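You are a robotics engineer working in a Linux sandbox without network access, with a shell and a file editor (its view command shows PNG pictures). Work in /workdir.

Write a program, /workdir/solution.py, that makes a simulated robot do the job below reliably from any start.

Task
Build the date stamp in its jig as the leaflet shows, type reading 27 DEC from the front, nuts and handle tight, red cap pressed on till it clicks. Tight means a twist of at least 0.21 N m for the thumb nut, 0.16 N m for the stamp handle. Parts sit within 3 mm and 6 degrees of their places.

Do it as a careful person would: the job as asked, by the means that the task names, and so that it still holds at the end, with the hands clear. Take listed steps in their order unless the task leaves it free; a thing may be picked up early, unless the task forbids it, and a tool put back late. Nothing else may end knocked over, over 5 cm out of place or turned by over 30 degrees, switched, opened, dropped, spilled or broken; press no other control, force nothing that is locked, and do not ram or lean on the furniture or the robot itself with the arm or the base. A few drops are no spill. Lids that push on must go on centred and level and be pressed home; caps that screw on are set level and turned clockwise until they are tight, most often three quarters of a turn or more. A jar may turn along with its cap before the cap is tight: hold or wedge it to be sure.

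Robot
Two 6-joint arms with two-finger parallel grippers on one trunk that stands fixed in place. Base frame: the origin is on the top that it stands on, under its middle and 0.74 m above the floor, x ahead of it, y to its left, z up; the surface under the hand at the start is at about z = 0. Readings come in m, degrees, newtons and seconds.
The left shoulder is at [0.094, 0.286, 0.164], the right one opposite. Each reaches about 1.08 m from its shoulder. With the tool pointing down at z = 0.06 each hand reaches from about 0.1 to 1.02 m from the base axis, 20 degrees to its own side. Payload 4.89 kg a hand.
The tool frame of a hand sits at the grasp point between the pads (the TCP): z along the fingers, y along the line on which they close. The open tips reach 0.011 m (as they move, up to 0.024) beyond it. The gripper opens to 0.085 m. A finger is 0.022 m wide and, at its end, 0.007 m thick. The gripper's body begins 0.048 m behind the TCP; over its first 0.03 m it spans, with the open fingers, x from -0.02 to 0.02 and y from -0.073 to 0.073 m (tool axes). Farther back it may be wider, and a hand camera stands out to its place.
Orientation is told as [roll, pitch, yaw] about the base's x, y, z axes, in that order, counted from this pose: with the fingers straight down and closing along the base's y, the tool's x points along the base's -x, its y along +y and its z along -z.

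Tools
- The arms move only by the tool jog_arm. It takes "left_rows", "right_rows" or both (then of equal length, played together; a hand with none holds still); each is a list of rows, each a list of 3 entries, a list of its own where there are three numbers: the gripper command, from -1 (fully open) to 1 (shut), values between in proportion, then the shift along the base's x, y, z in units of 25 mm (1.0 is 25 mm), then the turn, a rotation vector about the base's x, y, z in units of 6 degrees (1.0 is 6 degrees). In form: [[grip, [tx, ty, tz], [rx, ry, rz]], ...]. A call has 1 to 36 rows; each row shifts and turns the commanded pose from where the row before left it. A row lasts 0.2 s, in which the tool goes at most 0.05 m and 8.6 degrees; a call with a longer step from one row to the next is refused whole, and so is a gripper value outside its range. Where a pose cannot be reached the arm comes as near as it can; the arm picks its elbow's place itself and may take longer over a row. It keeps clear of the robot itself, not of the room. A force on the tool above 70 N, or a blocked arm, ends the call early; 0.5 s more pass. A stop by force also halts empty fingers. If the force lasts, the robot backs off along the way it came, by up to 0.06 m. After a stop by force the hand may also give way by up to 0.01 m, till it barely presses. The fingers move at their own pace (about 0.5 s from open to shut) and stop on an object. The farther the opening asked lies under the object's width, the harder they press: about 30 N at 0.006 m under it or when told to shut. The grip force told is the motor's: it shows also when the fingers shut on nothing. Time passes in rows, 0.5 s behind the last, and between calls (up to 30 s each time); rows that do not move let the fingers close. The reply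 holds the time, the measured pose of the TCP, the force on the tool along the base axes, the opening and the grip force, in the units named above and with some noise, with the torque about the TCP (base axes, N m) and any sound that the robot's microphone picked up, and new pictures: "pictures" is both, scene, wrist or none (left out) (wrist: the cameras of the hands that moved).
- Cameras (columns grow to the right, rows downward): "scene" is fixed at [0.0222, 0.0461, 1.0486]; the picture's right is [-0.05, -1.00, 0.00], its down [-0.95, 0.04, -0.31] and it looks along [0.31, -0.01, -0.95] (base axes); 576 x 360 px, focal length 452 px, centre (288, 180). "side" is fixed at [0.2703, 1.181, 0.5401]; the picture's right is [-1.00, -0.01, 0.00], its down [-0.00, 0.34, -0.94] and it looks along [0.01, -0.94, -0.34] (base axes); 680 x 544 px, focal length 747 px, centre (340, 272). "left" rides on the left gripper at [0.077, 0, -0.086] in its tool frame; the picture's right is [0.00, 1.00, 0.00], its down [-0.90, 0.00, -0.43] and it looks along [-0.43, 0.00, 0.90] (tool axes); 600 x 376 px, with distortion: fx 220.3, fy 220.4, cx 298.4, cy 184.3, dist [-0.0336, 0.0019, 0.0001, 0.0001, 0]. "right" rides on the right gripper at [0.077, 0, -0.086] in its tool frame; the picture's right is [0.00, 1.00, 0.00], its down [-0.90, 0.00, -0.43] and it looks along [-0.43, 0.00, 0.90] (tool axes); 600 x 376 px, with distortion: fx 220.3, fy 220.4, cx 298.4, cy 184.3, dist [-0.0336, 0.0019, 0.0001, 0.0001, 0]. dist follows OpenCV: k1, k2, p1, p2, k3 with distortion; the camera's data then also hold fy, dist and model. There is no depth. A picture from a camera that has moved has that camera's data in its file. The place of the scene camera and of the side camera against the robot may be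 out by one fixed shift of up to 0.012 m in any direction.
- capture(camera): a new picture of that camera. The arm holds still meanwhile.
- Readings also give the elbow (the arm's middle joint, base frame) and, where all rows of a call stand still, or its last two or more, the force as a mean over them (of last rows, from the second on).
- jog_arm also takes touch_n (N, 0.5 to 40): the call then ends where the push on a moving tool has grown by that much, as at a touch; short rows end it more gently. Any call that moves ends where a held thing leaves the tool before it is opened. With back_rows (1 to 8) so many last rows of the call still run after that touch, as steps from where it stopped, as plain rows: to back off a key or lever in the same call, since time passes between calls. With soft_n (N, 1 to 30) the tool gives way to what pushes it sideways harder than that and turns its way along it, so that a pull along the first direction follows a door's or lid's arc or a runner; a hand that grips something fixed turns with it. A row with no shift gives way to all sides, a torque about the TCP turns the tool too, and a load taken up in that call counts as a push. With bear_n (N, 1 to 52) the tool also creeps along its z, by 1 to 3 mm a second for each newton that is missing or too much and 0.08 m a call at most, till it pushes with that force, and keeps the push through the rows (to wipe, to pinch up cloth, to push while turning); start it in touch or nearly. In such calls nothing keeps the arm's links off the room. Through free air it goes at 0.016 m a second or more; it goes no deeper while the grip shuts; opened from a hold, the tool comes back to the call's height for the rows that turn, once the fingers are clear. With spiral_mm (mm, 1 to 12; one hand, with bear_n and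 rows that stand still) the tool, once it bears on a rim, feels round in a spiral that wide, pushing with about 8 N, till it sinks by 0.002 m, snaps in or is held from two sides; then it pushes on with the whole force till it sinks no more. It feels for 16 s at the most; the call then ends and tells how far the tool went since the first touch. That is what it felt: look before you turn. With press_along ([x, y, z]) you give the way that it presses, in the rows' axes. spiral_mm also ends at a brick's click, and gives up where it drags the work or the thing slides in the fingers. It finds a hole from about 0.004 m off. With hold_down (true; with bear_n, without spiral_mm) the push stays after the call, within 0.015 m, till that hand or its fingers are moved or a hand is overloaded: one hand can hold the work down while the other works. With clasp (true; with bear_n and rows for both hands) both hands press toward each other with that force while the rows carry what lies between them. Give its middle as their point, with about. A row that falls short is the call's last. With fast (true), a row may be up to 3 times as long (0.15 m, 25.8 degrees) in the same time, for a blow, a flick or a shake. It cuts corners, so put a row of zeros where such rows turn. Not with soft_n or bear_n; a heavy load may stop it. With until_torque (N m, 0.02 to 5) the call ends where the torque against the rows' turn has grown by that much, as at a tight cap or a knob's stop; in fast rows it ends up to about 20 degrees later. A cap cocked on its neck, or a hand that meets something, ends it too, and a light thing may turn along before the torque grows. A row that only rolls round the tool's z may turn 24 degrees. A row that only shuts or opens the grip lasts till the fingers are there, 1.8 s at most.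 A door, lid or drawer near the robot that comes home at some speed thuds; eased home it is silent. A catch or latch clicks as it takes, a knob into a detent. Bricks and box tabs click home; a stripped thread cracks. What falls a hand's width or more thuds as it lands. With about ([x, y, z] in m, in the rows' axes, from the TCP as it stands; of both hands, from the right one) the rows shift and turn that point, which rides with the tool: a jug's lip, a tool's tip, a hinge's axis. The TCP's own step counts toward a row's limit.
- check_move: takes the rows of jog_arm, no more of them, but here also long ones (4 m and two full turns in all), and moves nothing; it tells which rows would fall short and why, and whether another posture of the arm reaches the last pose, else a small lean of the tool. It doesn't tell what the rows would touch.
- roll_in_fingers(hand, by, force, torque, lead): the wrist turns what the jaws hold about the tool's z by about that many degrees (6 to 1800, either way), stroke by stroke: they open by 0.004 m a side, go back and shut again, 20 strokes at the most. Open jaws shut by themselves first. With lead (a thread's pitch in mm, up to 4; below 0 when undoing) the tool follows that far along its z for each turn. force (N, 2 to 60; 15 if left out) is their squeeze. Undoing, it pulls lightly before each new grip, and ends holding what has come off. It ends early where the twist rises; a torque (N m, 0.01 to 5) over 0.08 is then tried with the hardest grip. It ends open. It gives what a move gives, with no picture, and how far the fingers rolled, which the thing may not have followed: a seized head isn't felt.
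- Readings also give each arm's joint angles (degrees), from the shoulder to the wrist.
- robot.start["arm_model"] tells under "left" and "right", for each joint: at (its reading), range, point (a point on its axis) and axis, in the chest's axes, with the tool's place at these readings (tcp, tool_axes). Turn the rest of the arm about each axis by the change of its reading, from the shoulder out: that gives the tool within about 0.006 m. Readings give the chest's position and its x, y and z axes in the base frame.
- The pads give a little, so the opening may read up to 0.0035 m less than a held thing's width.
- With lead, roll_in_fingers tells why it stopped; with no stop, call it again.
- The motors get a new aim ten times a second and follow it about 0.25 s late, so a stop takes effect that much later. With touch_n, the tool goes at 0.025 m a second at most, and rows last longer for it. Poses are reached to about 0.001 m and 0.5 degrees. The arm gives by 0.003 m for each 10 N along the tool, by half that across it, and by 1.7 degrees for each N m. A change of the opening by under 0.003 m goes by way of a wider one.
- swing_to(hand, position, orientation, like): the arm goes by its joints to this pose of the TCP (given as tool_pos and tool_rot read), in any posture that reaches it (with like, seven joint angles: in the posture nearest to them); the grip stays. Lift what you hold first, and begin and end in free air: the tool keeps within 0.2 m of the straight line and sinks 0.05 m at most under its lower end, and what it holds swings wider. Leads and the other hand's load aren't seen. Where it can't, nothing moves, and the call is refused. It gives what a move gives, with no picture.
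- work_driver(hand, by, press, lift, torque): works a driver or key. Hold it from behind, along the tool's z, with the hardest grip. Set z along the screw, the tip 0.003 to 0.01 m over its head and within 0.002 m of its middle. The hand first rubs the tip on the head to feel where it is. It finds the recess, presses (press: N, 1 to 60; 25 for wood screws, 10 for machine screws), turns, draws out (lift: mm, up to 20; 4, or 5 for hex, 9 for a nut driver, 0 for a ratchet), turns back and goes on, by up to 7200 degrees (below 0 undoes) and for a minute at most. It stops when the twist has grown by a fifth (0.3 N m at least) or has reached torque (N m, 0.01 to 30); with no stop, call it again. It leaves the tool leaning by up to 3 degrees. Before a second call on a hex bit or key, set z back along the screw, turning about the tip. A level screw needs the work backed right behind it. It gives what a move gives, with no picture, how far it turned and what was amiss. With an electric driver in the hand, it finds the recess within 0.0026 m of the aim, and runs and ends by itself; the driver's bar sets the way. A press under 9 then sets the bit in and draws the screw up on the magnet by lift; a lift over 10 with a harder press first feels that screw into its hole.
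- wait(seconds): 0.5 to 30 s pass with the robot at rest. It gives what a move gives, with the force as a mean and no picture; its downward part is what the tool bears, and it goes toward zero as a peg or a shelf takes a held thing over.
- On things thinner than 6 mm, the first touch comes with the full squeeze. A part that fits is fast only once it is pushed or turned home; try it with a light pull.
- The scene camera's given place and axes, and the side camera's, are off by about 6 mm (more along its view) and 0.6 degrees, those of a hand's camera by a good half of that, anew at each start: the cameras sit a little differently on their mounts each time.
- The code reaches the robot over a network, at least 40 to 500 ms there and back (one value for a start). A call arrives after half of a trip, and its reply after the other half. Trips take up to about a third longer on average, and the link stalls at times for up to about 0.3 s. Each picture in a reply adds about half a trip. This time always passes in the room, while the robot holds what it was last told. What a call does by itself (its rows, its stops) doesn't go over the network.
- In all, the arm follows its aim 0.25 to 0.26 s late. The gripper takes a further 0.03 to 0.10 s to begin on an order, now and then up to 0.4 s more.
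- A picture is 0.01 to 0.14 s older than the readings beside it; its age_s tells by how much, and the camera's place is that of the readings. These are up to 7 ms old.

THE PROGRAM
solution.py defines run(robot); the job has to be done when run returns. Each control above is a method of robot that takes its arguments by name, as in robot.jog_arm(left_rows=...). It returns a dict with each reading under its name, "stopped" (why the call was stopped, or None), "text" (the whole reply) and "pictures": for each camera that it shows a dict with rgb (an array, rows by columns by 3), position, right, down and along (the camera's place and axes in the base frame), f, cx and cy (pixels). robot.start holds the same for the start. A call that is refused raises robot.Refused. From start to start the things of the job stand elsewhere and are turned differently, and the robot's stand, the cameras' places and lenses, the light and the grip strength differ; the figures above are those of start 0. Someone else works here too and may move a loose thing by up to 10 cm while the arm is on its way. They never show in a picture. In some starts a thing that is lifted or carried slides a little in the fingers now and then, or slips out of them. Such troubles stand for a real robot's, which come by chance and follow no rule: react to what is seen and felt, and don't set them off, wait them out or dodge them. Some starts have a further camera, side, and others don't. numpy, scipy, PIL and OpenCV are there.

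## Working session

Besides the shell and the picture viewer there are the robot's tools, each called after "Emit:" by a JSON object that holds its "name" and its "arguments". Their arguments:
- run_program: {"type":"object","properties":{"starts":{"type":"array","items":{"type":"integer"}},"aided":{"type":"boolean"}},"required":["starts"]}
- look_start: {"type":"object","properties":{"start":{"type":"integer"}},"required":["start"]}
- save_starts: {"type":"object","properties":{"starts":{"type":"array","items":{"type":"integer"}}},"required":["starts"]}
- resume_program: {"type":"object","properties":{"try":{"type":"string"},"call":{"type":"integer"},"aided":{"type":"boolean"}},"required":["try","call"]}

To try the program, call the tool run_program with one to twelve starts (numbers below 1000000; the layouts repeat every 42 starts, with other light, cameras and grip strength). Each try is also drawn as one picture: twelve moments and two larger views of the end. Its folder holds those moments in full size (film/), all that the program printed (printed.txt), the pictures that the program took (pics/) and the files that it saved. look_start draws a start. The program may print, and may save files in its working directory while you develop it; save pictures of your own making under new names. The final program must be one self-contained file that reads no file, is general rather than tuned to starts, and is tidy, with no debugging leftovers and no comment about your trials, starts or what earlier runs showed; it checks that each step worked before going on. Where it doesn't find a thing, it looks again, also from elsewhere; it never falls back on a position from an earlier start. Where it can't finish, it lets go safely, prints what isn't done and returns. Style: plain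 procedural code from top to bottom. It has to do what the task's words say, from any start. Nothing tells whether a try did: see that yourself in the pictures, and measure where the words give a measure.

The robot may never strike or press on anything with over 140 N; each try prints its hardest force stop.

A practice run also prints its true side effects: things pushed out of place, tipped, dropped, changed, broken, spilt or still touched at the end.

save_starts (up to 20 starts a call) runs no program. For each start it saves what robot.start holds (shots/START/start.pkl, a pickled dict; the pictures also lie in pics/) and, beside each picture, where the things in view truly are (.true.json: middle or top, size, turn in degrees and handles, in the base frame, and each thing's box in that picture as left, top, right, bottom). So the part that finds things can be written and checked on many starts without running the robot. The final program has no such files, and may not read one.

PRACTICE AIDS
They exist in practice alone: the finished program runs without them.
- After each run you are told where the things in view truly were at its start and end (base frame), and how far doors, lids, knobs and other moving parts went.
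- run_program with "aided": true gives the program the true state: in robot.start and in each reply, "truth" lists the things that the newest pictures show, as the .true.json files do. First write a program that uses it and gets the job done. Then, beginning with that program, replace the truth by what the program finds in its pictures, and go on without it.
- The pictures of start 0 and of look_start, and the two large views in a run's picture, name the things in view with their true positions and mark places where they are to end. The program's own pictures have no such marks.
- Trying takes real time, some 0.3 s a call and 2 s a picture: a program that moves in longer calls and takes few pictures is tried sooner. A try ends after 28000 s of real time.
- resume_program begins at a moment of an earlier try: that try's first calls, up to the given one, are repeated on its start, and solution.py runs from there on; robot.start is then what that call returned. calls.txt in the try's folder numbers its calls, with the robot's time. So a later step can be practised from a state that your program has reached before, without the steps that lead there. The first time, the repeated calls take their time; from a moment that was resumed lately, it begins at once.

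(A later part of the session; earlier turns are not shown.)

```bash
cd /workdir; cat src/p10_geom.py src/p20_things.py src/p30_arms.py
```

```text
from functools import lru_cache
from itertools import islice, product

import cv2
import numpy as np
from scipy import ndimage
from scipy.linalg import block_diag
from scipy.spatial import cKDTree
from scipy.spatial.transform import Rotation

# ---------------------------------------------------------------------------
# Poses. Lengths are in mm, angles in degrees, poses are 4 x 4 matrices.
# ---------------------------------------------------------------------------

UP = np.array([0.0, 0.0, 1.0])


def unit(v):
    v = np.asarray(v, float)
    return v / (np.linalg.norm(v, axis=-1, keepdims=True) + 1e-12)


def pose(place=(0, 0, 0), turn=(0, 0, 0)):
    """The pose at a place, turned by a rotation vector."""
    T = np.eye(4)
    T[:3, :3] = cv2.Rodrigues(np.radians(np.asarray(turn, float)))[0]
    T[:3, 3] = place
    return T


def pose_from_axes(place, y, z):
    """The pose with the given z axis and its y axis as near to y as can be."""
    z = unit(z)
    x = unit(np.cross(y, z))
    T = np.eye(4)
    T[:3] = np.column_stack([x, np.cross(z, x), z, place])
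    return T


def inverse(T):
    return np.linalg.inv(T)


def carry(T, points):
    return np.asarray(points, float) @ T[:3, :3].T + T[:3, 3]


def shifted(T, by):
    return pose(by) @ T


def turn_between(A, B):
    """The rotation vector, in base axes, that takes A to B."""
    return Rotation.from_matrix(B[:3, :3] @ A[:3, :3].T).as_rotvec(degrees=True)


def angle(a, b):
    return np.degrees(np.arccos(np.clip(unit(a) @ unit(b), -1, 1)))


def heading(degrees):
    return np.array([np.cos(np.radians(degrees)), np.sin(np.radians(degrees)), 0.0])


# ---------------------------------------------------------------------------
# Shapes: convex pieces, and the edges by which a camera sees them.
# ---------------------------------------------------------------------------

def ring(radius, z, sides=36, x=0.0, y=0.0):
    a = (np.arange(sides) + 0.5) * 2 * np.pi / sides
    return np.column_stack([x + radius * np.cos(a), y + radius * np.sin(a), np.full(sides, z)])


def oblong(wide, deep, z, x=0.0, y=0.0):
    return np.array([[x + i * wide / 2, y + j * deep / 2, z] for i, j in ((1, 1), (-1, 1), (-1, -1), (1, -1))])


def piece(lower, upper):
    """The convex piece between two rings of corners, with its edges: ends, the two faces, and whether smooth."""
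    lower_next, upper_next = np.roll(lower, -1, 0), np.roll(upper, -1, 0)
    sides = unit(np.cross(lower_next - lower, upper - lower))
    normals = np.vstack([sides, UP, -UP])
    edges = [edge for i, side in enumerate(sides) for edge in (
        (lower[i], upper[i], side, sides[i - 1], False), (lower[i], lower_next[i], side, -UP, False),
        (upper[i], upper_next[i], side, UP, False))]
    return {"corners": np.vstack([lower, upper]), "normals": normals, "edges": edges,
            "offsets": np.sum(normals * np.vstack([lower, upper[0], lower[0]]), 1)}


def box(wide, deep, z0, z1, x=0.0, y=0.0):
    return piece(oblong(wide, deep, z0, x, y), oblong(wide, deep, z1, x, y))


def lathe(profile, creases=(), sides=36, x=0.0, y=0.0):
    """The pieces of a round body with the given radii and heights. Its edges show only on its outline,
    but for the rims named as creases."""
    rings = [ring(radius, z, sides, x, y) for radius, z in profile]
    faces = [unit(np.cross(np.roll(a, -1, 0) - a, b - a)) for a, b in zip(rings, rings[1:])]
    faces = [np.tile(-UP, (sides, 1))] + faces + [np.tile(UP, (sides, 1))]
    edges = [(r[i - 1], r[i], faces[k][i - 1], faces[k + 1][i - 1], k not in creases)
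             for k, r in enumerate(rings) for i in range(sides)]
    pieces = []
    for a, b, face in zip(rings, rings[1:], faces[1:]):
        if b[0, 2] > a[0, 2]:
            edges += [(a[i], b[i], face[i], face[i - 1], True) for i in range(sides)]
            pieces.append(dict(piece(a, b), edges=[]))
    pieces[0]["edges"] = edges
    return pieces


def opening(corners, normal=UP):
    """The edges of a hole in a flat face."""
    return [(a, b, normal, normal, False) for a, b in zip(corners, np.roll(corners, -1, 0))]


def shape(pieces, holes=(), spacing=1.5):
    """Pieces, with points spread along all their edges."""
    rows = []
    for a, b, n1, n2, smooth in [e for p in pieces for e in p["edges"]] + [e for h in holes for e in h]:
        count = max(1, int(np.linalg.norm(b - a) / spacing))
        share = np.linalg.norm(b - a) / count / spacing
        rows += [[*(a + (b - a) * (k + 0.5) / count), *unit(b - a), *n1, *n2, smooth, share] for k in range(count)]
    rows = np.array(rows)
    corners = np.vstack([p["corners"] for p in pieces])
    middle = (corners.min(0) + corners.max(0)) / 2
    return {"pieces": pieces, "corners": corners, "middle": middle,
            "radius": np.linalg.norm(corners - middle, axis=1).max(),
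            "points": rows[:, :3], "along": rows[:, 3:6], "face1": rows[:, 6:9], "face2": rows[:, 9:12],
            "smooth": rows[:, 12] > 0, "share": rows[:, 13]}


def hidden(pieces, points, eye, skin_depth=0.15):
    """Which points have one of the pieces between them and the eye."""
    result = np.zeros(len(points), bool)
    for p in pieces:
        outside = points @ p["normals"].T - p["offsets"] + skin_depth
        closing = (points - eye) @ p["normals"].T
        reach = outside / np.where(np.abs(closing) < 1e-9, 1e-9, closing)
        enter = np.where(closing > -1e-9, reach, 0.0).max(1)
        leave = np.where(closing <= -1e-9, reach, 1.0).min(1)
        result |= enter < leave
    return result


def distance_to(form, T, points):
    """How far the points lie outside a shape at the pose T (below zero: inside)."""
    local = carry(inverse(T), points)
    if "cloud" in form:
        return form["cloud"].query(local)[0] - 5
    return np.min([(local @ p["normals"].T - p["offsets"]).max(1) for p in form["pieces"]], 0)


# ---------------------------------------------------------------------------
# The things of the job. Each has its origin under its middle, with z up; for
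# the stamp's parts x is the way that the type reads and y points to the back.
# ---------------------------------------------------------------------------

TYPE = {"2": -53.0, "7": -29.0, "D": 5.0, "E": 29.0, "C": 53.0}    # the pockets along the frame
POSTS = (-82.0, 82.0)
FRAME_TOP = 34.0

SHAPES = {
    "block": shape([box(14, 18, 0, 20.5), box(20, 24, 20, 40)], spacing=1.2),
    "plate": shape([box(190, 28, 0, 8)] + lathe([(4, 7), (4, 21)], sides=12),
                   [opening(ring(3.5, 8, 12, x=x)) for x in POSTS], spacing=2.5),
    "nut": shape(lathe([(7.3, 0), (7.3, 5.7), (13.8, 5.7), (13.8, 15)], creases=(0, 2, 3)),
                 [opening(ring(3.1, 15, 12)), opening(ring(3.1, 0, 12), -UP)]),
    "handle": shape(lathe([(10.6, 0), (10.6, 14.5), (9.3, 24), (10, 34), (16.8, 46.5), (16.8, 64.5), (16, 66),
                           (4.7, 66), (4.7, 72.6)], creases=(0, 1, 8), sides=28)),
    "cap": shape(lathe([(15.7, 0), (15.7, 11.7), (13.9, 14), (9, 15)], creases=(0,)),
                 [opening(ring(5.5, 0, 16), -UP)]),
    "jig": shape([box(240, 84, 0, 28)], spacing=4),
    "frame": shape([box(190, 44, 25, FRAME_TOP)] + [p for x in POSTS for p in lathe([(3, 33), (3, 76)], sides=12, x=x)],
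                   spacing=2.5),
    "case": shape([box(160, 110, 0, 26)], spacing=4),
    "board": shape([box(230, 120, 0, 8), box(8, 48, 7, 21, -55, 30), box(8, 48, 7, 21, 55, 30)]
                   + lathe([(3, 7), (3, 21)], sides=8, x=30, y=-30), spacing=4),
    "foot": shape(lathe([(76, 0), (76, 10), (62, 45), (62, 230)], sides=16), spacing=10),
    "leaflet": shape([piece(oblong(420, 193, 0), oblong(420, 4, 265))], spacing=12),
}
PARTS = {"handle": 1, "cap": 1, "nut": 2, "plate": 1, "block": 8}    # how many there are of each
ROUND = ("nut", "handle", "cap")
STUD_OF = {"handle": "plate", "cap": "handle"}                        # whose stud goes into a part
CORES = {"block": (0, 0, 28), "plate": (0, 0, 10.5), "nut": (0, 0, 9.5), "handle": (0, 0, 53), "cap": (0, 0, 7.5)}    # their bulk


def thing(kind, T, form=None):
    return {"kind": kind, "pose": T, "shape": form or SHAPES[kind], "sign": None, "fitted": False}


def middle_of(item):
    return carry(item["pose"], item["shape"]["middle"])


def all_of(job, kind):
    return [item for item in job["things"] if item["kind"] == kind]


def others(job, *these):
    return [item for item in job["things"] if not any(item is one for one in these)]


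def gaps(things, points, floor=0.0, limit=90.0):
    """How far each point is from the floor and from the nearest thing, up to a limit."""
    gap = np.minimum(points[:, 2] - floor, limit)
    for item in things:
        near = np.linalg.norm(points - middle_of(item), axis=1) < item["shape"]["radius"] + limit
        if near.any():
            gap[near] = np.minimum(gap[near], distance_to(item["shape"], item["pose"], points[near]))
    return gap


# ---------------------------------------------------------------------------
# The arms: what they reach, what they would touch, and how they are moved.
# ---------------------------------------------------------------------------

SIDES = {"left": 1, "right": -1}
DOWN = np.diag([-1.0, 1.0, -1.0, 1.0])    # the tool with its fingers straight down
IDLE_WIDTH = 46.0
FREE_AIR = 12.0                           # the room kept round hand and load on the way
LEEWAY = 8.0                              # how much nearer to the wall or itself the arm may go for a part in a corner


class Stuck(Exception):
    """The job cannot go on."""


class Lost(Exception):
    """A part is not where it was, or has left the fingers."""


def tool_at(place, yaw=0.0, pitch=0.0):
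    return pose(place, UP * yaw) @ pose(turn=(0, pitch, 0)) @ DOWN


def parking(hand):
    return tool_at({"left": (380, 440, 330), "right": (390, -350, 350)}[hand])


def other_hand(hand):
    return "right" if hand == "left" else "left"


def tool(job, hand):
    """The measured pose of a hand's tool."""
    turn = Rotation.from_euler("xyz", job["reading"][hand + "_tool_rot"], degrees=True)
    return pose(1000 * np.array(job["reading"][hand + "_tool_pos"]), turn.as_rotvec(degrees=True)) @ DOWN


def jaw_width(job, hand):
    return 1000 * job["reading"][hand + "_gripper_width"]


def tip_reach(width):
    """How far the finger tips stand beyond the tool's origin."""
    return np.sqrt(57 ** 2 - (width / 2 - 6.4) ** 2) - 32.9


def finger_boxes(width):
    """Boxes round pads, knuckles and palm in the tool frame, each as two opposite corners."""
    half, tip = width / 2, tip_reach(width)
    boxes = [((-20, -38, -100), (20, 38, -48))]
    for side in (-1, 1):
        boxes += [((-11, side * half, tip - 10), (11, side * (half + 8.5), tip)),
                  ((-11, side * half, tip - 42), (11, side * (half + 13), tip - 10)),
                  ((-15, side * half, tip - 56), (15, side * (half + 31), tip - 42)),
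                  ((-19, side * 10, -92), (19, side * max(half + 31, 62), tip - 56))]
    return [np.sort(corners, 0) for corners in boxes]


def skin(low, high, step):
    """Points all over the faces of a box."""
    ticks = [np.linspace(a, b, int(np.ceil((b - a) / step)) + 1) for a, b in zip(low, high)]
    points = np.stack(np.meshgrid(*ticks), -1).reshape(-1, 3)
    return points[((points == low) | (points == high)).any(1)]


@lru_cache
def hand_cloud(width, step=5.6):
    """Points all over the hand in the tool frame, and the extra room that each needs."""
    clouds = [(skin(low, high, step), 0.0) if high[0] < 12 else (skin(low, high, 2.5 * step), 4.0)
              for low, high in finger_boxes(width)]
    clouds += [(ring(38, z, 12), 8.0) for z in range(-100, -243, -20)]
    clouds += [(skin((-57, -20, -120), (-30, 20, -83), 20), 8.0), (skin((62, -20, -118), (100, 20, -75), 20), 8.0)]
    return np.vstack([points for points, _ in clouds]), np.concatenate([[extra] * len(p) for p, extra in clouds])


def wrist(job, hand, place, z):
    """The wrist's centre, the heading of the arm's plane and the last axis but one."""
    centre = place - 242 * z
    x, y, _ = centre - job["shoulder"][hand]
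    pan = np.degrees(np.arctan2(y, x) + SIDES[hand] * np.arcsin(134 / max(np.hypot(x, y), 134)))
    return centre, pan, unit(np.cross(z, heading(pan + 90)))


def posture(job, hand, T):
    """Where the links are with the tool at T, how far the elbow is bent and the wrist is rolled."""
    shoulder = job["shoulder"][hand]
    centre, pan, axis = wrist(job, hand, T[:3, 3], T[:3, 2])
    ahead, inward = heading(pan), heading(pan - 90 * SIDES[hand])
    bend_point = centre - 100 * axis
    forearm_end = bend_point - 134 * inward
    span = np.linalg.norm(forearm_end - shoulder)
    rise = np.arctan2(forearm_end[2] - shoulder[2], (forearm_end - shoulder) @ ahead)
    rise += np.arccos(np.clip((span ** 2 + 425 ** 2 - 392 ** 2) / (2 * 425 * span), -1, 1))
    elbow = shoulder + 425 * (np.cos(rise) * ahead + np.sin(rise) * UP)
    return {"pan": pan, "offset": np.hypot(*(centre - shoulder)[:2]),
            "bend": np.degrees(np.arccos(np.clip((span ** 2 - 425 ** 2 - 392 ** 2) / (2 * 425 * 392), -1, 1))),
            "roll": np.degrees(np.arctan2(np.cross(axis, T[:3, 0]) @ T[:3, 2], -axis @ T[:3, 0])),
            "chain": np.array([shoulder * (1, 1, 0), shoulder, shoulder + 138 * inward, elbow + 138 * inward,
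                               elbow, forearm_end, bend_point, centre])}


def distance_to_link(points, a, b, slack=0.0):
    share = np.clip((points - a) @ (b - a) / ((b - a) @ (b - a)), 0, 1)
    return (np.linalg.norm(points - a - share[:, None] * (b - a), axis=1) + slack).min()


def along_links(chain, count=5):
    return np.linspace(chain[:-1], chain[1:], count).reshape(-1, 3)


def in_reach(job, hand, T, width):
    """Whether the arm can hold the tool at T without meeting itself, the mast, the parked arm or a wall."""
    arm, leeway = posture(job, hand, T), job["leeway"]
    chain = arm["chain"]
    if arm["offset"] < 145 or abs(arm["pan"]) > 160 or not 15 < arm["bend"] < 156 + leeway / 4 or abs(arm["roll"]) > 168:
        return False
    corners, extra = hand_cloud(round(width), 22)
    points = carry(T, corners)
    if min(points[:, 1].min() - 20, chain[2:, 1].min() - 80) + leeway < job["table"]["right"]:
        return False
    if max(points[:, 0].max() + 20, chain[:, 0].max() + 75) > job["table"]["back"] or chain[:, 2].max() > 630:
        return False
    if any(np.linalg.norm(chain[2] - 25 * UP - carry(item["pose"], (0, 0, 72.6))) < 70 for item in all_of(job, "handle")):
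        return False    # the shoulder's housing hangs low enough to catch a standing handle
    mast, parked = (np.zeros(3), 1000 * UP), job["parked"][other_hand(hand)]
    return (distance_to_link(chain[4:], *mast) > 115 and distance_to_link(points, *mast) > 80
            and parked.query(along_links(chain[4:]))[0].min() > 150 and parked.query(points[::2])[0].min() > 105
            and distance_to_link(points, chain[4], chain[5]) > 55
            and all(distance_to_link(points, chain[k], chain[k + 1], 2 * extra) + leeway > least
                    for k, least in enumerate((108, 103, 104))))


def clearance(job, hand, poses, width, things, load=None):
    """The least gap round hand, arm and load at any of the poses."""
    cloud, extra = hand_cloud(round(width))
    if load is not None:
        cloud, extra = np.vstack([cloud, load]), np.concatenate([extra, np.zeros(len(load))])
    least = np.inf
    for T in poses:
        links = along_links(posture(job, hand, T)["chain"][4:])
        points = np.vstack([carry(T, cloud), links]) + 2 * UP
        least = min(least, (gaps(things, points) - np.concatenate([extra, np.full(len(links), 62)])).min())
    return least


def room(job, hand, poses, width, things, load=None):
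    """The clearance at the poses; far below zero if any is out of reach."""
    if not all(in_reach(job, hand, T, width) for T in poses):
        return -np.inf
    return clearance(job, hand, poses, width, things, load)


def line(A, B, step=40.0):
    """Poses on the straight way from A to B."""
    shift, turn = B[:3, 3] - A[:3, 3], turn_between(A, B)
    count = int(max(1, np.ceil(np.linalg.norm(shift) / step), np.ceil(np.linalg.norm(turn) / 8)))
    return [pose(A[:3, 3] + shift * s, turn * s) @ shifted(A, -A[:3, 3]) for s in np.arange(1, count + 1) / count]


def sweep(job, hand, A, B):
    """Poses from A to B on which the wrist rolls evenly, and so keeps within its range."""
    rolls = [posture(job, hand, T)["roll"] for T in (A, B)]
    for count in range(len(line(A, B)), 90):
        poses = []
        for s in np.arange(1, count + 1) / count:
            place, z = (1 - s) * A[:3, 3] + s * B[:3, 3], unit((1 - s) * A[:3, 2] + s * B[:3, 2])
            ahead = carry(pose(turn=-z * ((1 - s) * rolls[0] + s * rolls[1])), wrist(job, hand, place, z)[2])
            poses.append(pose_from_axes(place, np.cross(ahead, z), z))
        if all(np.linalg.norm(turn_between(P, Q)) < 8.4 for P, Q in zip([A] + poses, poses)):
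            return poses
    return line(A, B)


def rows_for(job, hand, poses):
    grip = float(np.clip(1 - job["width"][hand] / 42.5, -1, 1))
    return [[grip, ((B[:3, 3] - A[:3, 3]) / 25).tolist(), (turn_between(A, B) / 6).tolist()]
            for A, B in zip([tool(job, hand)] + poses, poses)]


def too_narrow(job, hand, item):
    """Whether the jaws stand too close to hold a part, even if it has turned square between them."""
    return jaw_width(job, hand) < 0.75 * item["width"] - 2


def follow_load(job, hand):
    """Keeps track of what a hand holds."""
    item = job["held"][hand]
    if item is not None:
        item["pose"] = tool(job, hand) @ item["in_hand"]
        if too_narrow(job, hand, item):
            job["held"][hand] = None
            raise Lost(f"the {item['kind']} slipped out of the fingers")


def move(job, hand, poses, **options):
    """Leads the tool through the poses. Tells whether it got to the last."""
    rows = rows_for(job, hand, poses)
    for first in range(0, len(rows), 36):
        job["reading"] = job["robot"].jog_arm(**{hand + "_rows": rows[first:first + 36]}, **options)
        job["heard"] += str(job["reading"].get("heard"))
        follow_load(job, hand)
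        if job["reading"]["stopped"] or "out of reach" in job["reading"]["text"]:
            return False
    return True


def move_to(job, hand, goal, step=20.0, **options):
    return move(job, hand, line(tool(job, hand), goal, step), **options)


def move_by(job, hand, shift, step=20.0, **options):
    return move_to(job, hand, shifted(tool(job, hand), shift), step, **options)


def set_jaws(job, hand, width):
    job["width"][hand] = width
    move(job, hand, [tool(job, hand)])


def backed(T, by):
    """The tool drawn back along its fingers."""
    return T @ pose((0, 0, -by))


def settle(job, hand, goal, within):
    """Comes at the goal from behind, again and again, till the tool lands on it."""
    for _ in range(7):
        here = tool(job, hand)
        miss = carry(inverse(goal), here[:3, 3])
        if np.hypot(*miss[:2]) < within and abs(miss[2]) < 2 and np.linalg.norm(turn_between(here, goal)) < within + 0.2:
            return
        move(job, hand, line(here, backed(goal, 6)) + [backed(goal, 3), goal])


def lifted(T, height):
    return shifted(T, UP * max(0.0, height - T[2, 3]))


def detours(job, hand, start, goal):
    """Lists of corners that may lead to the goal, the plainest first."""
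    if np.linalg.norm(goal[:2, 3] - start[:2, 3]) < 150:
        yield [goal]
    for height in (115, 150, 200, 260, 320):
        yield [lifted(start, height), lifted(goal, height), goal]
    chance = job["chance"]
    for _ in range(120):
        ends = []
        for T in (start, goal):
            outward = unit((T[:3, 3] - job["shoulder"][hand]) * (1, 1, 0)) + (0.5, 0, 0)
            ends.append(shifted(T, UP * chance.uniform(10, 160) + outward * chance.uniform(0, 70)))
        place = (ends[0][:3, 3] + ends[1][:3, 3]) / 2 + chance.uniform((0, -80, 0), (160, 80, 120))
        via = lifted(tool_at(place, chance.uniform(-90, 90)), 130)
        yield [ends[0], via, ends[1], goal] if chance.random() < 0.6 else [ends[0], ends[1], goal]


def allowed(job, hand, poses):
    """Asks the robot whether it can follow the poses."""
    some = poses[::-1][::-(-len(poses) // 36)][::-1]
    try:
        return "fall short" not in job["robot"].check_move(**{hand + "_rows": rows_for(job, hand, some)})["text"]
    except job["robot"].Refused:
        return False


def route_to(job, hand, goal, beyond=()):
    """Poses that lead through free air to the goal, from where the arm can go on beyond; or None."""
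    start, held = tool(job, hand), job["held"][hand]
    things = others(job, held)
    load = None if held is None else carry(held["in_hand"], held["shape"]["points"][::3])
    width = jaw_width(job, hand)
    at_start, at_goal = clearance(job, hand, [start], width, things, load), room(job, hand, [goal], width, things, load)
    if at_goal < FREE_AIR / 2:
        return None
    leaving, refusals = np.clip(2, at_start - 5, at_start - 1), 0
    for corners in detours(job, hand, start, goal):
        route = []
        for A, B in zip([start] + corners, corners):
            if np.allclose(A, B):
                continue
            leg = sweep(job, hand, A, B)
            needed = min(FREE_AIR, at_goal - 1 if B is goal else np.inf, leaving if not route else np.inf)
            between = [P for Q, R in zip([A] + leg, leg) for P in line(Q, R, 20)]
            measure = room if route or in_reach(job, hand, start, width) else clearance
            if measure(job, hand, between, width, things, load) < needed:
                break
            route += leg + [B]
        else:
            if allowed(job, hand, route + [goal] + list(beyond)):
                return route or [goal]
            refusals += 1
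            if refusals == 4:
                break
    return None


def travel(job, hand, goal, beyond=()):
    """Takes a hand to the goal, with the other one out of its way. Tells whether it got there."""
    for idle in SIDES:
        if idle != hand and np.linalg.norm(tool(job, idle)[:3, 3] - parking(idle)[:3, 3]) > 15:
            park(job, idle)
    route = route_to(job, hand, goal, beyond)
    return route is not None and move(job, hand, route)


def park(job, hand):
    for _ in range(3):
        route = route_to(job, hand, parking(hand))
        if route is not None and move(job, hand, route):
            return
        move_by(job, hand, 30 * UP)
    raise Stuck(f"the {hand} arm finds no way back")


def clear_the_view(job):
    """Draws both hands back and up from where they start, and on to their parking places."""
    drawn_back = {hand: shifted(lifted(tool(job, hand), 305), (-35, 0, 5)) for hand in SIDES}
    for goals, width in ((drawn_back, 85.0), ({hand: parking(hand) for hand in SIDES}, IDLE_WIDTH)):
        job["width"] = dict.fromkeys(SIDES, width)
        ways = {hand: line(tool(job, hand), goals[hand]) for hand in SIDES}
        count = max(len(way) for way in ways.values())
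        job["reading"] = job["robot"].jog_arm(**{
            hand + "_rows": rows_for(job, hand, way + way[-1:] * (count - len(way))) for hand, way in ways.items()})


def new_job(robot):
    job = {"robot": robot, "reading": robot.start, "held": dict.fromkeys(SIDES),
           "table": {"left": np.inf, "right": -np.inf, "back": np.inf},
           "mount": {hand: np.eye(4) for hand in SIDES}, "grey": {}, "barred": [], "leeway": 0, "heard": "",
           "chance": np.random.default_rng(0)}
    job["shoulder"] = {hand: 1000 * np.add(robot.start["chest position"], robot.start["arm_model"][hand]["point"][0])
                       for hand in SIDES}
    job["things"] = [dict(thing("foot", pose(shoulder * (1, 1, 0))), fitted=True) for shoulder in job["shoulder"].values()]
    chains = {hand: np.vstack([posture(job, hand, parking(hand))["chain"], parking(hand)[:3, 3]]) for hand in SIDES}
    job["parked"] = {hand: cKDTree(along_links(chain, 12)) for hand, chain in chains.items()}
    return job
```

```bash
cd /workdir; cat src/p80_grips.py
```

```text
# ---------------------------------------------------------------------------
# Choosing a grip.
# ---------------------------------------------------------------------------

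def hold(place, depth, widths, cost=0.0, turn=(0, 0, 0), slides=(0, 6, -6), floor=-np.inf, lifts=True):
    """A place on a part that the pads can hold: how far the tips reach past it, its width by the way of closing,
    how far off their middle it may lie, the height on the part that the tips must stay above, and whether
    the part can be lifted by it without swinging."""
    return {"pose": pose(place, turn), "depth": depth, "widths": widths, "cost": cost, "slides": slides,
            "floor": floor, "lifts": lifts}


def all_round(width):
    return dict.fromkeys(range(0, 360, 20), width)


AWKWARD = 6.0    # the cost of a grip that serves only to put the part somewhere better
HOLDS = {"block": [hold((0, 0, 30), 6, {0: 24, 90: 20, 180: 24, 270: 20}, slides=(0, 6, -6, 10, -10)),
                   hold((0, 0, 20), 6, {0: 40, 180: 40}, AWKWARD, turn=(90, 0, 0)),
                   hold((0, 0, 30), 6, {spin + skew: width for spin, width in ((0, 29.4), (90, 27), (180, 29.4), (270, 27))
                                        for skew in (20, -20)}, 2 * AWKWARD)],
         "plate": [hold((x, 0, 4), 2.5, {0: 28, 180: 28}, abs(x) / 15) for x in (0, 20, -20)]
         + [hold((0, 0, 13), 3.5, all_round(8), AWKWARD, slides=(0, 5, -5, 9, -9), floor=9.4)]
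         + [hold((x, 0, 4), 2.5, {0: 28, 180: 28}, AWKWARD, lifts=False) for x in (50, -50, 70, -70, 86, -86)],
         "nut": [hold((0, 0, 10.3), 4.8, all_round(27.6))],
         "handle": [hold((0, 0, 55), 10, all_round(33.6))],
         "cap": [hold((0, 0, 6.5), 4, all_round(31.4), slides=(0, 6, -6, 10, -10))]}
# The turns about its own axis in which a part may sit on its seat.
SPINS = {"block": (0,), "plate": (0, 180), "nut": range(0, 360, 24), "handle": range(0, 360, 24), "cap": range(0, 360, 24)}
# How high above its seat a part first meets what it goes into or onto.
ENTRY = {"block": 20.0, "plate": 22.0, "nut": 14.0, "handle": 13.0, "cap": 6.0}
# A thread's pitch, how high above the seat it takes, and the twist in N m to which it is tightened.
THREADS = {"nut": {"pitch": 1.0, "run": 6.1, "twist": 0.28}, "handle": {"pitch": 1.25, "run": 4.9, "twist": 0.22}}
# A nut that is tightened alone tips the plate up. So each stops this far short till both are on.
NUT_SLACK = 0.8
STEEPEST = 58.0    # how far the tool may lean from straight down


def seat_pose(seat):
    return seat["base"]["pose"] @ pose(seat["place"])


@lru_cache
def grips(kind):
    """The ways to hold a part, as poses of the tool in the part's frame. Plain ones serve to fit it."""
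    leans = [0] + [way * lean for lean in (12, 24, 35, 45, 55, 70, 90, 110, 125, 135, 150, 180) for way in (1, -1)]
    found = []
    for part in HOLDS[kind]:
        for (spin, width), lean, slide, share in product(part["widths"].items(), leans, part["slides"], (1, 0.55, 0.1)):
            tips = part["pose"] @ pose(turn=UP * spin) @ pose(turn=(0, lean, 0)) @ DOWN @ pose((slide, 0, share * part["depth"]))
            if (slide and not lean) or tips[2, 3] - 11 * abs(tips[2, 0]) < part["floor"]:
                continue
            plain = lean == 0 and share > 0.5 and part["cost"] < AWKWARD
            found.append({"pose": backed(tips, tip_reach(width)), "width": width, "plain": plain, "lifts": part["lifts"],
                          "cost": part["cost"] + AWKWARD * (not plain and part["cost"] < AWKWARD) + abs(lean) / 20
                          + abs(slide) / 8 + 3 * (1 - share) + 2 * (width < max(part["widths"].values()))})
    return found


def seat_tools(job, hand, kind, grip, width, seat, things):
    """The poses of the tool, roomy enough and in the order of its roll, that put a part so held on its seat."""
    rises = (0, 12, ENTRY[kind] + 35)
    tools = [seat_pose(seat) @ pose(turn=UP * spin) @ grip for spin in SPINS[kind]]
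    tools = [T for T in tools if angle(T[:3, 2], -UP) < (4 if len(tools) > 2 else 9)
             and room(job, hand, [shifted(T, UP * rise) for rise in rises], width + 10, things) > 0.8]
    return sorted(tools, key=lambda T: posture(job, hand, T)["roll"])


def resting_pose(item, grip, width):
    """The best way to put down a part so held: upright, or on its side, or as it lies now.
    Gives how often it must be put down in all till it stands, and the pose."""
    cloud, extra = hand_cloud(round(width + 10))
    tilt = angle(item["pose"][:3, 2], UP)
    ways = [(1, np.eye(4))] + [(2, pose(turn=grip[:3, 1] * quarter)) for quarter in (90, -90) if tilt > 110]
    for stages, P in ways + [(2 + (tilt > 110), item["pose"])] * int(tilt > 60):
        P = shifted(P, -UP * carry(P, item["shape"]["corners"])[:, 2].min())
        if angle((P @ grip)[:3, 2], -UP) < STEEPEST and (carry(P @ grip, cloud)[:, 2] - extra).min() > 1.2:
            return stages, P
    return np.inf, None


def approach_for(job, hand, T, width, things):
    """From how far back and how wide open the jaws may come at a grip, and a cost for how tight it is; or None."""
    if room(job, hand, [T, shifted(T, 15 * UP), shifted(T, 35 * UP)], width, things) < 2.5:
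        return None
    hover = next((back for back in (65, 45, 30) if room(job, hand, [backed(T, back)], IDLE_WIDTH, things) > FREE_AIR / 2 + 1), 0)
    way_in = [backed(T, back) for back in (5, 15, 30, 48) if back <= hover]
    for cost, spare, needed in ((0, 18, 7.0), (0.7, 16, 4.0), (2, 12, 3.0), (4, 8, 2.0)) if hover else ():
        if room(job, hand, [T], width + spare, things) > 2 and room(job, hand, way_in, width + spare, things) > needed:
            return {"hover": hover, "opening": width + spare, "cost": cost + (65 - hover) / 5}
    return None


def is_barred(job, hand, T):
    return any(hand == barred and np.allclose(T[:3, :3], B[:3, :3], atol=0.15) and np.allclose(T[:3, 3], B[:3, 3], atol=8)
               for barred, B in job["barred"])


def plan_grip(job, item, seat, things, most=3):
    """The best grip on a part, or None. It serves to fit the part, or else to put it down so many times at most."""
    choices, turned = [], {hand: tool(job, hand)[:3, :3] for hand in SIDES}
    under_foot = gaps(all_of(job, "foot"), carry(item["pose"], item["shape"]["points"]) + 80 * UP).min() < 6
    for grip in grips(item["kind"]):
        T = item["pose"] @ grip["pose"]
        if T[2, 2] < -np.cos(np.radians(STEEPEST)) and (grip["plain"] or most) and not (under_foot and grip["lifts"]):
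            for hand, side in SIDES.items():
                swing = (3 - np.trace(T[:3, :3].T @ turned[hand])) / 4
                far_side = np.clip(-side * T[1, 3] / 100, -0.3, 1.5)
                choices.append((grip["cost"] + 3 * (1 + T[2, 2]) + 0.6 * swing + far_side, hand, grip, T))
    best = {"cost": np.inf}
    for cost, hand, grip, T in sorted(choices, key=lambda choice: choice[0]):
        if cost > best["cost"]:
            break
        if is_barred(job, hand, T) or not in_reach(job, hand, T, grip["width"] + 8):
            continue
        direct = grip["plain"] and bool(seat_tools(job, hand, item["kind"], grip["pose"], grip["width"], seat, things))
        stages = 0 if direct else resting_pose(item, grip["pose"], grip["width"])[0]
        if not grip["lifts"]:
            stages = stages + 2 if item["pose"][2, 3] < 3 else np.inf
        cost += AWKWARD * (stages - (not grip["plain"]))
        approach = approach_for(job, hand, T, grip["width"], things) if stages <= most and cost < best["cost"] else None
        if approach is not None and cost + approach["cost"] < best["cost"]:
            best = dict(grip | approach, hand=hand, tool=T, direct=direct, cost=cost + approach["cost"])
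    return best if "hand" in best else None


def askew_grip(job, item, seat):
    """A grip that sits a little askew on a small part, and so serves only to put it down elsewhere; or None."""
    axis = item["pose"][:3, 2]
    righting = unit(np.cross(axis, UP)) * min(angle(axis, UP), 6)
    for _ in range(10 * (item["kind"] != "plate")):
        stray = np.concatenate([np.zeros(3), righting + job["chance"].uniform(-1, 1, 3) * (2, 2, 10)])
        plan = plan_grip(job, dict(item, pose=nudged(item["pose"], stray, middle_of(item))), seat, others(job, item))
        if plan is not None:
            return dict(plan, direct=False, plain=False)
    return None


def free_spots(job, hand, item, seat):
    """Poses of the tool that put the part in its hand on the open table, where it can then be taken in a better way."""
    things, grip = others(job, item), inverse(item["in_hand"])
    stages, P = resting_pose(dict(item, pose=item["found"]), item["grip"], item["width"])
    if P is None:
        return
    spots = table_grid(job, 0, 25).reshape(-1, 3).astype(float)
    spots = spots[(spots[:, 0] > 130) & (spots[:, 1] > job["table"]["right"] + 130) & (spots[:, 1] < job["table"]["left"] - 130)]
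    gap = gaps(things, spots + 8 * UP, -np.inf)
    cost = np.linalg.norm(spots - middle_of(item), axis=1) - 4 * np.minimum(gap, 80) + np.abs(spots[:, 0] - 330)
    for spot in spots[gap > 40][np.argsort(cost[gap > 40])][:150]:
        stands = [pose(spot, UP * yaw) @ shifted(P, -carry(P, item["shape"]["middle"]) * (1, 1, 0)) for yaw in range(0, 360, 30)]
        for stand in sorted(stands, key=lambda S: np.linalg.norm(turn_between(tool(job, hand), S @ grip))):
            T = stand @ grip
            if (gaps(things, carry(stand, item["shape"]["points"]), -np.inf).min() > 22
                    and room(job, hand, [shifted(T, 12 * UP), shifted(T, 45 * UP), backed(T, 50)], item["width"] + 12, things) > 11
                    and plan_grip(job, dict(item, pose=stand), seat, things, stages - 1)):
                yield T
                break


def way_to_drag(job, hand, item, seat):
    """Poses of the tool that slide the part in its hand over the table, well into where it can be lifted; or None."""
    here, things, grip = tool(job, hand), others(job, item), item["in_hand"]
    rim = carry(grip, item["shape"]["points"][::2])
    least = min(8.0, gaps(things, carry(here, rim), -np.inf).min() - 1)
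    for turn, far, way in product((0, 15, -15, 35, -35), range(60, 250, 30), range(0, 360, 10)):
        poses = line(here, nudged(here, np.concatenate([far * heading(way), turn * UP]), here[:3, 3]), 10)
        if (all(in_reach(job, hand, T, item["width"]) and gaps(things, carry(T, rim), -np.inf).min() > least
                for T in poses[::-1])
                and room(job, hand, poses + [backed(poses[-1], 50)], item["width"] + 8, things) > 1.5
                and all(plan_grip(job, dict(item, pose=T @ grip), seat, things, 1) for T in (poses[-4], poses[-1]))):
            return poses
    return None
```

```bash
cd /workdir; cat src/p90_work.py
```

```text
# ---------------------------------------------------------------------------
# Handling the parts.
# ---------------------------------------------------------------------------

def withdraw(job, hand):
    """Draws an empty hand back along its fingers till it is in free air."""
    here, width = tool(job, hand), jaw_width(job, hand)
    for back in range(0, 101, 10):
        if room(job, hand, [backed(here, back)], max(width, IDLE_WIDTH), job["things"]) > FREE_AIR + 6:
            break
        if not in_reach(job, hand, backed(here, back + 10), width) and in_reach(job, hand, backed(here, back), width):
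            break
    if back:
        move_to(job, hand, backed(here, back), 12)
    if abs(job["width"][hand] - IDLE_WIDTH) > 3:
        set_jaws(job, hand, IDLE_WIDTH)


def release(job, hand, item):
    job["held"][hand] = None
    set_jaws(job, hand, item["width"] + 10)


def squeeze(job, hand, item, opening):
    """Shuts the jaws, and makes sure that they hold something as wide as the part."""
    set_jaws(job, hand, 0.0)
    excess = jaw_width(job, hand) - item["width"]
    if too_narrow(job, hand, item) or excess > 2.5 or item["kind"] in ROUND and excess < -4:
        set_jaws(job, hand, opening)
        raise Lost(f"the fingers missed the {item['kind']}")


def may_be(item, sign):
    """Whether a part may be the one with a sign. A block that stands and was seen from close by must show it."""
    if sign is None or item["sign"] == sign:
        return True
    return item["match"] < 0.8 if item["pose"][2, 2] < 0.9 else item["match"] < 0.7 and not item.get("seen")


def fit_on_seat(job, item, seat, views):
    """The part, if the views show it standing level on its seat or near it; else None."""
    things, spins = others(job, item), [seat_pose(seat) @ pose(turn=UP * spin) for spin in SPINS[item["kind"]]]
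    seated = dict(item, pose=min(spins, key=lambda T: np.linalg.norm(turn_between(item["pose"], T))))
    fit = max((refine(views, seated, things, LEVEL, reaches) for reaches in ((2, 1.5, 1.5), (6, 4, 3, 2, 1.5))),
              key=lambda fit: fit["evidence"])
    if seat["sign"] is not None:
        fit = read_sign(views, fit, things)
    return fit if len(views) > 1 and fit["support"] > FAIR_SUPPORT[item["kind"]] and fit["sign"] == seat["sign"] else None


def inspect(job, item, seat):
    """Looks closely at a part, if it can with the hand that is to take it. Gives the views."""
    plan = plan_grip(job, item, seat, others(job, item))
    hand = plan["hand"] if plan else nearer_hand(middle_of(item))
    views = look_closely(job, hand, item, plan["tool"] if plan else tool(job, hand))
    at_seat = np.linalg.norm(middle_of(item) - carry(seat_pose(seat), item["shape"]["middle"])) < 12
    fit = fit_on_seat(job, item, seat, views) if at_seat else None
    if fit is not None and started(fit, seat):
        item.update(fit)
    else:
        sight(job, item, views)
    item["seen"] = True
    return views


def allow_leeway(job):
    """Lets the arm go a little nearer to the wall and to itself, and the hand brush the cloth."""
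    job["leeway"] = LEEWAY
    for shirt in all_of(job, "shirt"):
        shirt["shape"]["cloud"] = shirt["shape"]["core"]


def hover_over(job, item, seat):
    """Brings a hand to the start of the best grip on a part that it can get to. Gives the plan."""
    for attempt in range(8):
        plan = plan_grip(job, item, seat, others(job, item))
        if plan is None or attempt == 3:
            allow_leeway(job)
            plan = plan_grip(job, item, seat, others(job, item)) or askew_grip(job, item, seat)
        if plan is None:
            break
        set_jaws(job, plan["hand"], plan["opening"])
        if travel(job, plan["hand"], backed(plan["tool"], plan["hover"]), [plan["tool"], shifted(plan["tool"], 35 * UP)]):
            return plan
        job["barred"].append((plan["hand"], plan["tool"]))
    raise Lost(f"no hand gets at the {item['kind']}")


def grasp(job, item, seat, views):
    """Takes hold of a part that the views show. Gives the plan that it followed, or None."""
    plan = hover_over(job, item, seat)
    hand, back, planned = plan["hand"], min(plan["hover"], 45), dict(item)
    confirm(job, item, views + [take_view(job, hand)])
    T = item["pose"] @ inverse(planned["pose"]) @ plan["tool"]
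    if np.linalg.norm(turn_between(plan["tool"], T)) > 10 or not may_be(item, seat["sign"]):
        return None
    if room(job, hand, [T, backed(T, back)], plan["opening"], others(job, item)) < 0:
        T = shifted(plan["tool"], middle_of(item) - middle_of(planned))    # there is no room to turn with it
    if move_to(job, hand, backed(T, back)) and move_to(job, hand, T, 5, touch_n=6):
        settle(job, hand, T, 0.8)
    elif np.linalg.norm(tool(job, hand)[:3, 3] - T[:3, 3]) < 3:
        move_to(job, hand, backed(tool(job, hand), 1.5))
    else:
        job["barred"].append((hand, T))
        raise Lost(f"the fingers met something on the way to the {item['kind']}")
    item.update(width=plan["width"], grip=plan["pose"], found=T @ inverse(plan["pose"]), slid=0.0)
    squeeze(job, hand, item, plan["opening"])
    miss = carry(inverse(tool(job, hand)), T[:3, 3])
    item["in_hand"] = shifted(inverse(plan["pose"]), miss * (1, 0, 1))
    job["held"][hand] = item
    return plan


def lift(job, hand):
    """Lifts what a hand has gripped; what does not come free is put back."""
    item, here = job["held"][hand], tool(job, hand)
    move_by(job, hand, 35 * UP, 5, touch_n=12)
    if "force" in str(job["reading"]["stopped"]):
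        move_to(job, hand, here, 3)
        release(job, hand, item)
        job["barred"].append((hand, here))
        raise Lost(f"the {item['kind']} does not come free")
    job["heard"] = ""


def set_down(job, hand, seat):
    """Puts what a hand holds on the open table, so that it can be taken in a better way; or else back."""
    item = job["held"][hand]
    spots = islice(free_spots(job, hand, item, seat), 6)
    goal = next((T for T in spots if travel(job, hand, shifted(T, 45 * UP), [T])), None)
    if goal is None:
        goal = item["found"] @ inverse(item["in_hand"])
        job["barred"].append((hand, goal))
        if not travel(job, hand, shifted(goal, 35 * UP), [goal]):
            raise Stuck(f"there is no place to put the {item['kind']} down")
    move_to(job, hand, shifted(goal, 22 * UP), 8)
    move_to(job, hand, shifted(goal, -6 * UP), 2, touch_n=4)
    release(job, hand, item)
    withdraw(job, hand)


def drag(job, hand, seat):
    """Slides what a hand holds by one end to where it can be taken in the middle."""
    item = job["held"][hand]
    poses = way_to_drag(job, hand, item, seat)
    if poses is None:
        job["barred"].append((hand, tool(job, hand)))
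    else:
        move(job, hand, [shifted(T, 0.7 * UP) for T in poses], touch_n=8)
    job["held"][hand] = None
    set_jaws(job, hand, item["width"] + 8)
    withdraw(job, hand)


def offset_from(item, seat):
    """How far a part is beside its seat and above it, and by how much it is turned from how it should sit."""
    local = inverse(seat_pose(seat)) @ item["pose"]
    turned = angle(local[:3, 2], UP)
    if len(SPINS[item["kind"]]) <= 2:
        turned = min(np.linalg.norm(turn_between(pose(turn=UP * spin), local)) for spin in SPINS[item["kind"]])
    return np.hypot(*local[:2, 3]), local[2, 3], turned


def started(item, seat):
    """Whether a part has gone well into or onto its seat."""
    beside, above, turned = offset_from(item, seat)
    return beside < 3.5 and turned < 8 and above < {"nut": 10.0, "handle": 9.0, "cap": 4.0}.get(item["kind"], 8.0)


def first_tool(job, hand, kind, tools):
    """Of the tool's poses at a seat, the one with the longest way to turn on for a screw, else the handiest."""
    rolls = np.array([posture(job, hand, T)["roll"] for T in tools])
    if kind not in THREADS:
        return tools[np.abs(rolls - posture(job, hand, tool(job, hand))["roll"] / 2).argmin()]
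    runs = np.concatenate([[0], np.cumsum(np.diff(rolls) > 30)])
    return tools[np.flatnonzero(runs == np.bincount(runs).argmax())[-1]]


def aim_at_seat(job, hand, seat):
    """Looks at the load and the seat together. Gives the tool's pose that unites them, or None."""
    item, base, view = job["held"][hand], seat["base"], take_view(job, hand)
    check_load(job, hand, view)
    base["pose"] = refine([view], base, others(job, base), FIRM, (2.5, 2, 1.5))["pose"]
    tools = seat_tools(job, hand, item["kind"], inverse(item["in_hand"]), item["width"], seat, others(job, item))
    return next((T for T in tools if np.linalg.norm(turn_between(tool(job, hand), T)) < 11), None)


def lower_onto(job, hand, seat):
    """Carries a part to its seat and lowers it till it rests there. Tells whether it does."""
    item = job["held"][hand]
    entry = ENTRY[item["kind"]]
    tools = seat_tools(job, hand, item["kind"], inverse(item["in_hand"]), item["width"], seat, others(job, item))
    goal = first_tool(job, hand, item["kind"], tools) if tools else None
    if goal is None or not travel(job, hand, shifted(goal, UP * (entry + 35)), [goal]):
        return False
    for attempt in range(4):
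        for _ in range(1 if attempt else 2):
            goal = aim_at_seat(job, hand, seat)
            if goal is None:
                move_by(job, hand, 30 * UP)
                return False
            goal = shifted(goal, bool(attempt) * job["chance"].normal(size=3) * (0.4, 0.4, 0))
            move_to(job, hand, shifted(goal, UP * (entry + 5)), 5, touch_n=6)
            settle(job, hand, shifted(goal, UP * (entry + 5)), 0.55)
        depth = -UP * (entry + 8)
        move_by(job, hand, depth, 2, touch_n=8 if item["kind"] in ("block", "plate") else 4)
        if not started(item, seat) and offset_from(item, seat)[1] > entry - 4:
            move(job, hand, [tool(job, hand)] * 3, bear_n=8, spiral_mm=3)
        if started(item, seat):
            return True
        move_by(job, hand, UP * max(0, entry + 8 - offset_from(item, seat)[1]), 5)
    move_by(job, hand, 30 * UP)
    return False


def free_roll(job, hand, item, T, way):
    """How far the tool can roll from T, clockwise from above or against it."""
    things, turn = others(job, item), 0
    while turn < 300 and room(job, hand, [T @ pose(turn=UP * way * (turn + 12))], item["width"] + 12, things) > 2.5:
        turn += 12
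    return turn


def run_down(job, plan, seat, depth):
    """Turns a nut or the handle so far down its thread, stroke by stroke, or till it is snug."""
    hand = plan["hand"]
    item, here = job["held"][hand], tool(job, hand)
    pitch, above = THREADS[item["kind"]]["pitch"], offset_from(item, seat)[1]
    seated = pose_from_axes(seat_pose(seat)[:3, 3] + UP * plan["pose"][2, 3], here[:3, 1], -UP)
    forth, back = (free_roll(job, hand, item, seated, way) for way in (1, -1))
    stroke, step, to_go, pivot = forth, 8, 360 * depth / pitch, item["pose"][:3, 3]
    while to_go > 0:
        here, stroke = tool(job, hand), min(stroke, to_go)
        turns = np.linspace(0, stroke, int(stroke / step) + 2)[1:]
        poses = [nudged(here, np.array([0, 0, -pitch * turn / 360, 0, 0, -turn]), pivot) for turn in turns]
        snug = not move(job, hand, poses, until_torque=0.08)
        to_go, above = to_go - stroke, above - pitch * stroke / 360
        if snug or to_go <= 0:
            break
        job["held"][hand] = None
        set_jaws(job, hand, item["width"] + 10)
        lowered = shifted(seated, UP * max(above, 0))
        move(job, hand, [lowered @ pose(turn=UP * turn) for turn in np.linspace(forth, -back, (forth + back) // 22 + 2)])
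        squeeze(job, hand, item, item["width"] + 10)
        stroke, step, pivot = max(forth + back, 24), 12, tool(job, hand)[:3, 3]


def tighten(job, plan, item, seat):
    """Screws a nut or the handle home, and lets go of it. Tells whether it took the full twist."""
    hand, thread = plan["hand"], THREADS[item["kind"]]
    run_down(job, plan, seat, offset_from(item, seat)[1] + 2.5 * thread["pitch"])
    job["held"][hand], job["width"][hand] = None, item["width"] + 10
    for _ in range(2):
        job["reading"] = job["robot"].roll_in_fingers(hand=hand, by=540, lead=thread["pitch"], torque=thread["twist"])
        if "torque asked for" in str(job["reading"]["stopped"]):
            return True
    return False


def press_home(job, hand):
    """Presses the cap down till it clicks. Tells whether it did."""
    for options in ({"bear_n": 16}, {"bear_n": 24, "spiral_mm": 2}):
        if "snap" in job["heard"] or "click" in job["heard"]:
            break
        move(job, hand, [tool(job, hand)] * 8, **options)
    return "snap" in job["heard"] or "click" in job["heard"]


def sits_right(job, item, seat, views):
    """Whether the views show a part on its seat. A nut that is not yet tight may stand a little higher."""
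    fit = fit_on_seat(job, item, seat, views)
    if fit is None:
        return False
    beside, above, turned = offset_from(fit, seat)
    slack = NUT_SLACK * (item["kind"] == "nut" and not seat.get("tighten"))
    right = beside < 2.5 and -2.2 < above < 2.2 + slack and turned < 5
    item["pose"] = shifted(fit["pose"], -above * UP) if right and not slack else fit["pose"]
    return right


def place_part(job, item, seat):
    """One attempt to get a part onto its seat, or at least into a better place. Tells whether it is fitted."""
    kind, views = item["kind"], inspect(job, item, seat)
    if kind not in ROUND and started(item, seat) and sits_right(job, item, seat, views):
        return True
    plan = grasp(job, item, seat, views) if may_be(item, seat["sign"]) else None
    if plan is None:
        return False
    hand, fast = plan["hand"], True
    if not plan["lifts"]:
        drag(job, hand, seat)
        return False
    if not (plan["plain"] and started(item, seat)):
        lift(job, hand)
        if not (plan["direct"] and lower_onto(job, hand, seat)):
            set_down(job, hand, seat)
            return False
    elif kind not in THREADS:
        move_by(job, hand, -8 * UP, 1, touch_n=4)
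    if kind == "cap":
        fast = press_home(job, hand)
    elif kind == "handle" or seat.get("tighten"):
        fast = tighten(job, plan, item, seat)
    elif kind == "nut":
        run_down(job, plan, seat, min(offset_from(item, seat)[1], THREADS[kind]["run"]) - NUT_SLACK)
    release(job, hand, item)
    item["pose"] = shifted(item["pose"], -UP * offset_from(item, seat)[1])
    withdraw(job, hand)
    return sits_right(job, item, seat, look_closely(job, hand, item, tool(job, hand))) and fast


def choose(job, seat):
    """The loose part that is likeliest to be the right one for a seat, or None."""
    loose = [item for item in all_of(job, seat["kind"]) if not item["fitted"] and may_be(item, seat["sign"])]
    if seat["sign"] is not None:
        return max(loose, key=lambda item: item["matches"][seat["sign"]], default=None)
    return min(loose, key=lambda item: (not started(item, seat), item.get("attempts", 0) // 3, -round(item["pose"][2, 2], 1),
                                        np.linalg.norm(middle_of(item) - seat_pose(seat)[:3, 3])), default=None)


def install(job, seat):
    """Finds the part for a seat and fits it there. When it is lost, it is looked for nearby, then everywhere."""
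    losses = 0
    for _ in range(16):
        item = choose(job, seat)
        if item is None:
            survey(job)
            continue
        item["attempts"] = item.get("attempts", 0) + 1
        try:
            item["fitted"] = place_part(job, item, seat)
        except Lost as lost:
            print(f"{seat['name']}: {lost}; looking again")
            for hand in SIDES:
                withdraw(job, hand)
            job["things"], losses = others(job, item), losses + 1
            if losses % 2:
                search_near(job, item["kind"], middle_of(item))
            else:
                survey(job)
        if item["fitted"]:
            seat["part"], job["barred"], job["leeway"] = item, [], 0
            return
    raise Stuck(f"the {seat['name']} " + ("would not go to its place" if item else "is not in sight"))


def check_type(job, seats):
    """Reads the whole line of type from the front, and sets again any block that is amiss."""
    frame = seats[0]["base"]
    for _ in range(3):
        place = carry(frame["pose"], (0, 0, 50))
        hand = max(SIDES, key=lambda hand: np.linalg.norm(tool(job, hand)[:3, 3] - parking(hand)[:3, 3]))
        views = look_at(job, hand, place, tool_at(place), 40, (50, -50))
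        amiss = [seat for seat in seats if not sits_right(job, seat["part"], seat, views)]
        if not amiss:
            return
        for seat in amiss:
            seat.pop("part")["fitted"] = False
            install(job, seat)
    raise Stuck("the type does not stay in its pockets")


def tighten_nuts(job, seats):
    """Tightens both nuts, the higher one first, and then that one again."""
    first, second = sorted(seats, key=lambda seat: -offset_from(seat["part"], seat)[1])
    for seat in (first, second, first):
        seat["tighten"], seat.pop("part")["fitted"] = True, False
        install(job, seat)


def let_go(job):
    """Puts down whatever is still in a hand, and takes the hands away."""
    for hand in SIDES:
        try:
            if job["held"][hand] is not None:
                move_by(job, hand, -UP * job["held"][hand]["pose"][2, 3], 5, touch_n=4)
                release(job, hand, job["held"][hand])
        except Lost as lost:
            print(lost)
        withdraw(job, hand)
    for hand in SIDES:
        try:
            park(job, hand)
        except Stuck as stuck:
            print(stuck)


# The stamp in the leaflet's order: what each step is called, its part and sign, what that goes on, and where on it.
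STEPS = ([(f"type block {sign}", "block", sign, "frame", (x, 0, 14)) for sign, x in TYPE.items()]
         + [("top plate", "plate", None, "frame", (0, 0, 54))]
         + [(f"{side} thumb nut", "nut", None, "frame", (x, 0, 62)) for side, x in zip(("left", "right"), POSTS)]
         + [("handle", "handle", None, "plate", (0, 0, 8)), ("red cap", "cap", None, "handle", (0, 0, 67))])


def take_step(job, seats, seat):
    """Finishes what a part will cover or rest on, and fits the part."""
    if seat["kind"] == "plate":
        check_type(job, [other for other in seats if other["kind"] == "block"])
    if seat["kind"] == "handle":
        tighten_nuts(job, [other for other in seats if other["kind"] == "nut"])
    seat["base"] = next(item for item in all_of(job, seat["on"]) if item["fitted"])
    install(job, seat)
    print(f"{seat['name']}: fitted")


def run(robot):
    job = new_job(robot)
    seats = [dict(zip(("name", "kind", "sign", "on", "place"), step)) for step in STEPS]
    try:
        clear_the_view(job)
        survey(job)
        for seat in seats:
            take_step(job, seats, seat)
    except (Stuck, robot.Refused) as trouble:
        print(f"Stopped: {trouble}. Not done: {', '.join(seat['name'] for seat in seats if 'part' not in seat)}.")
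    let_go(job)
```

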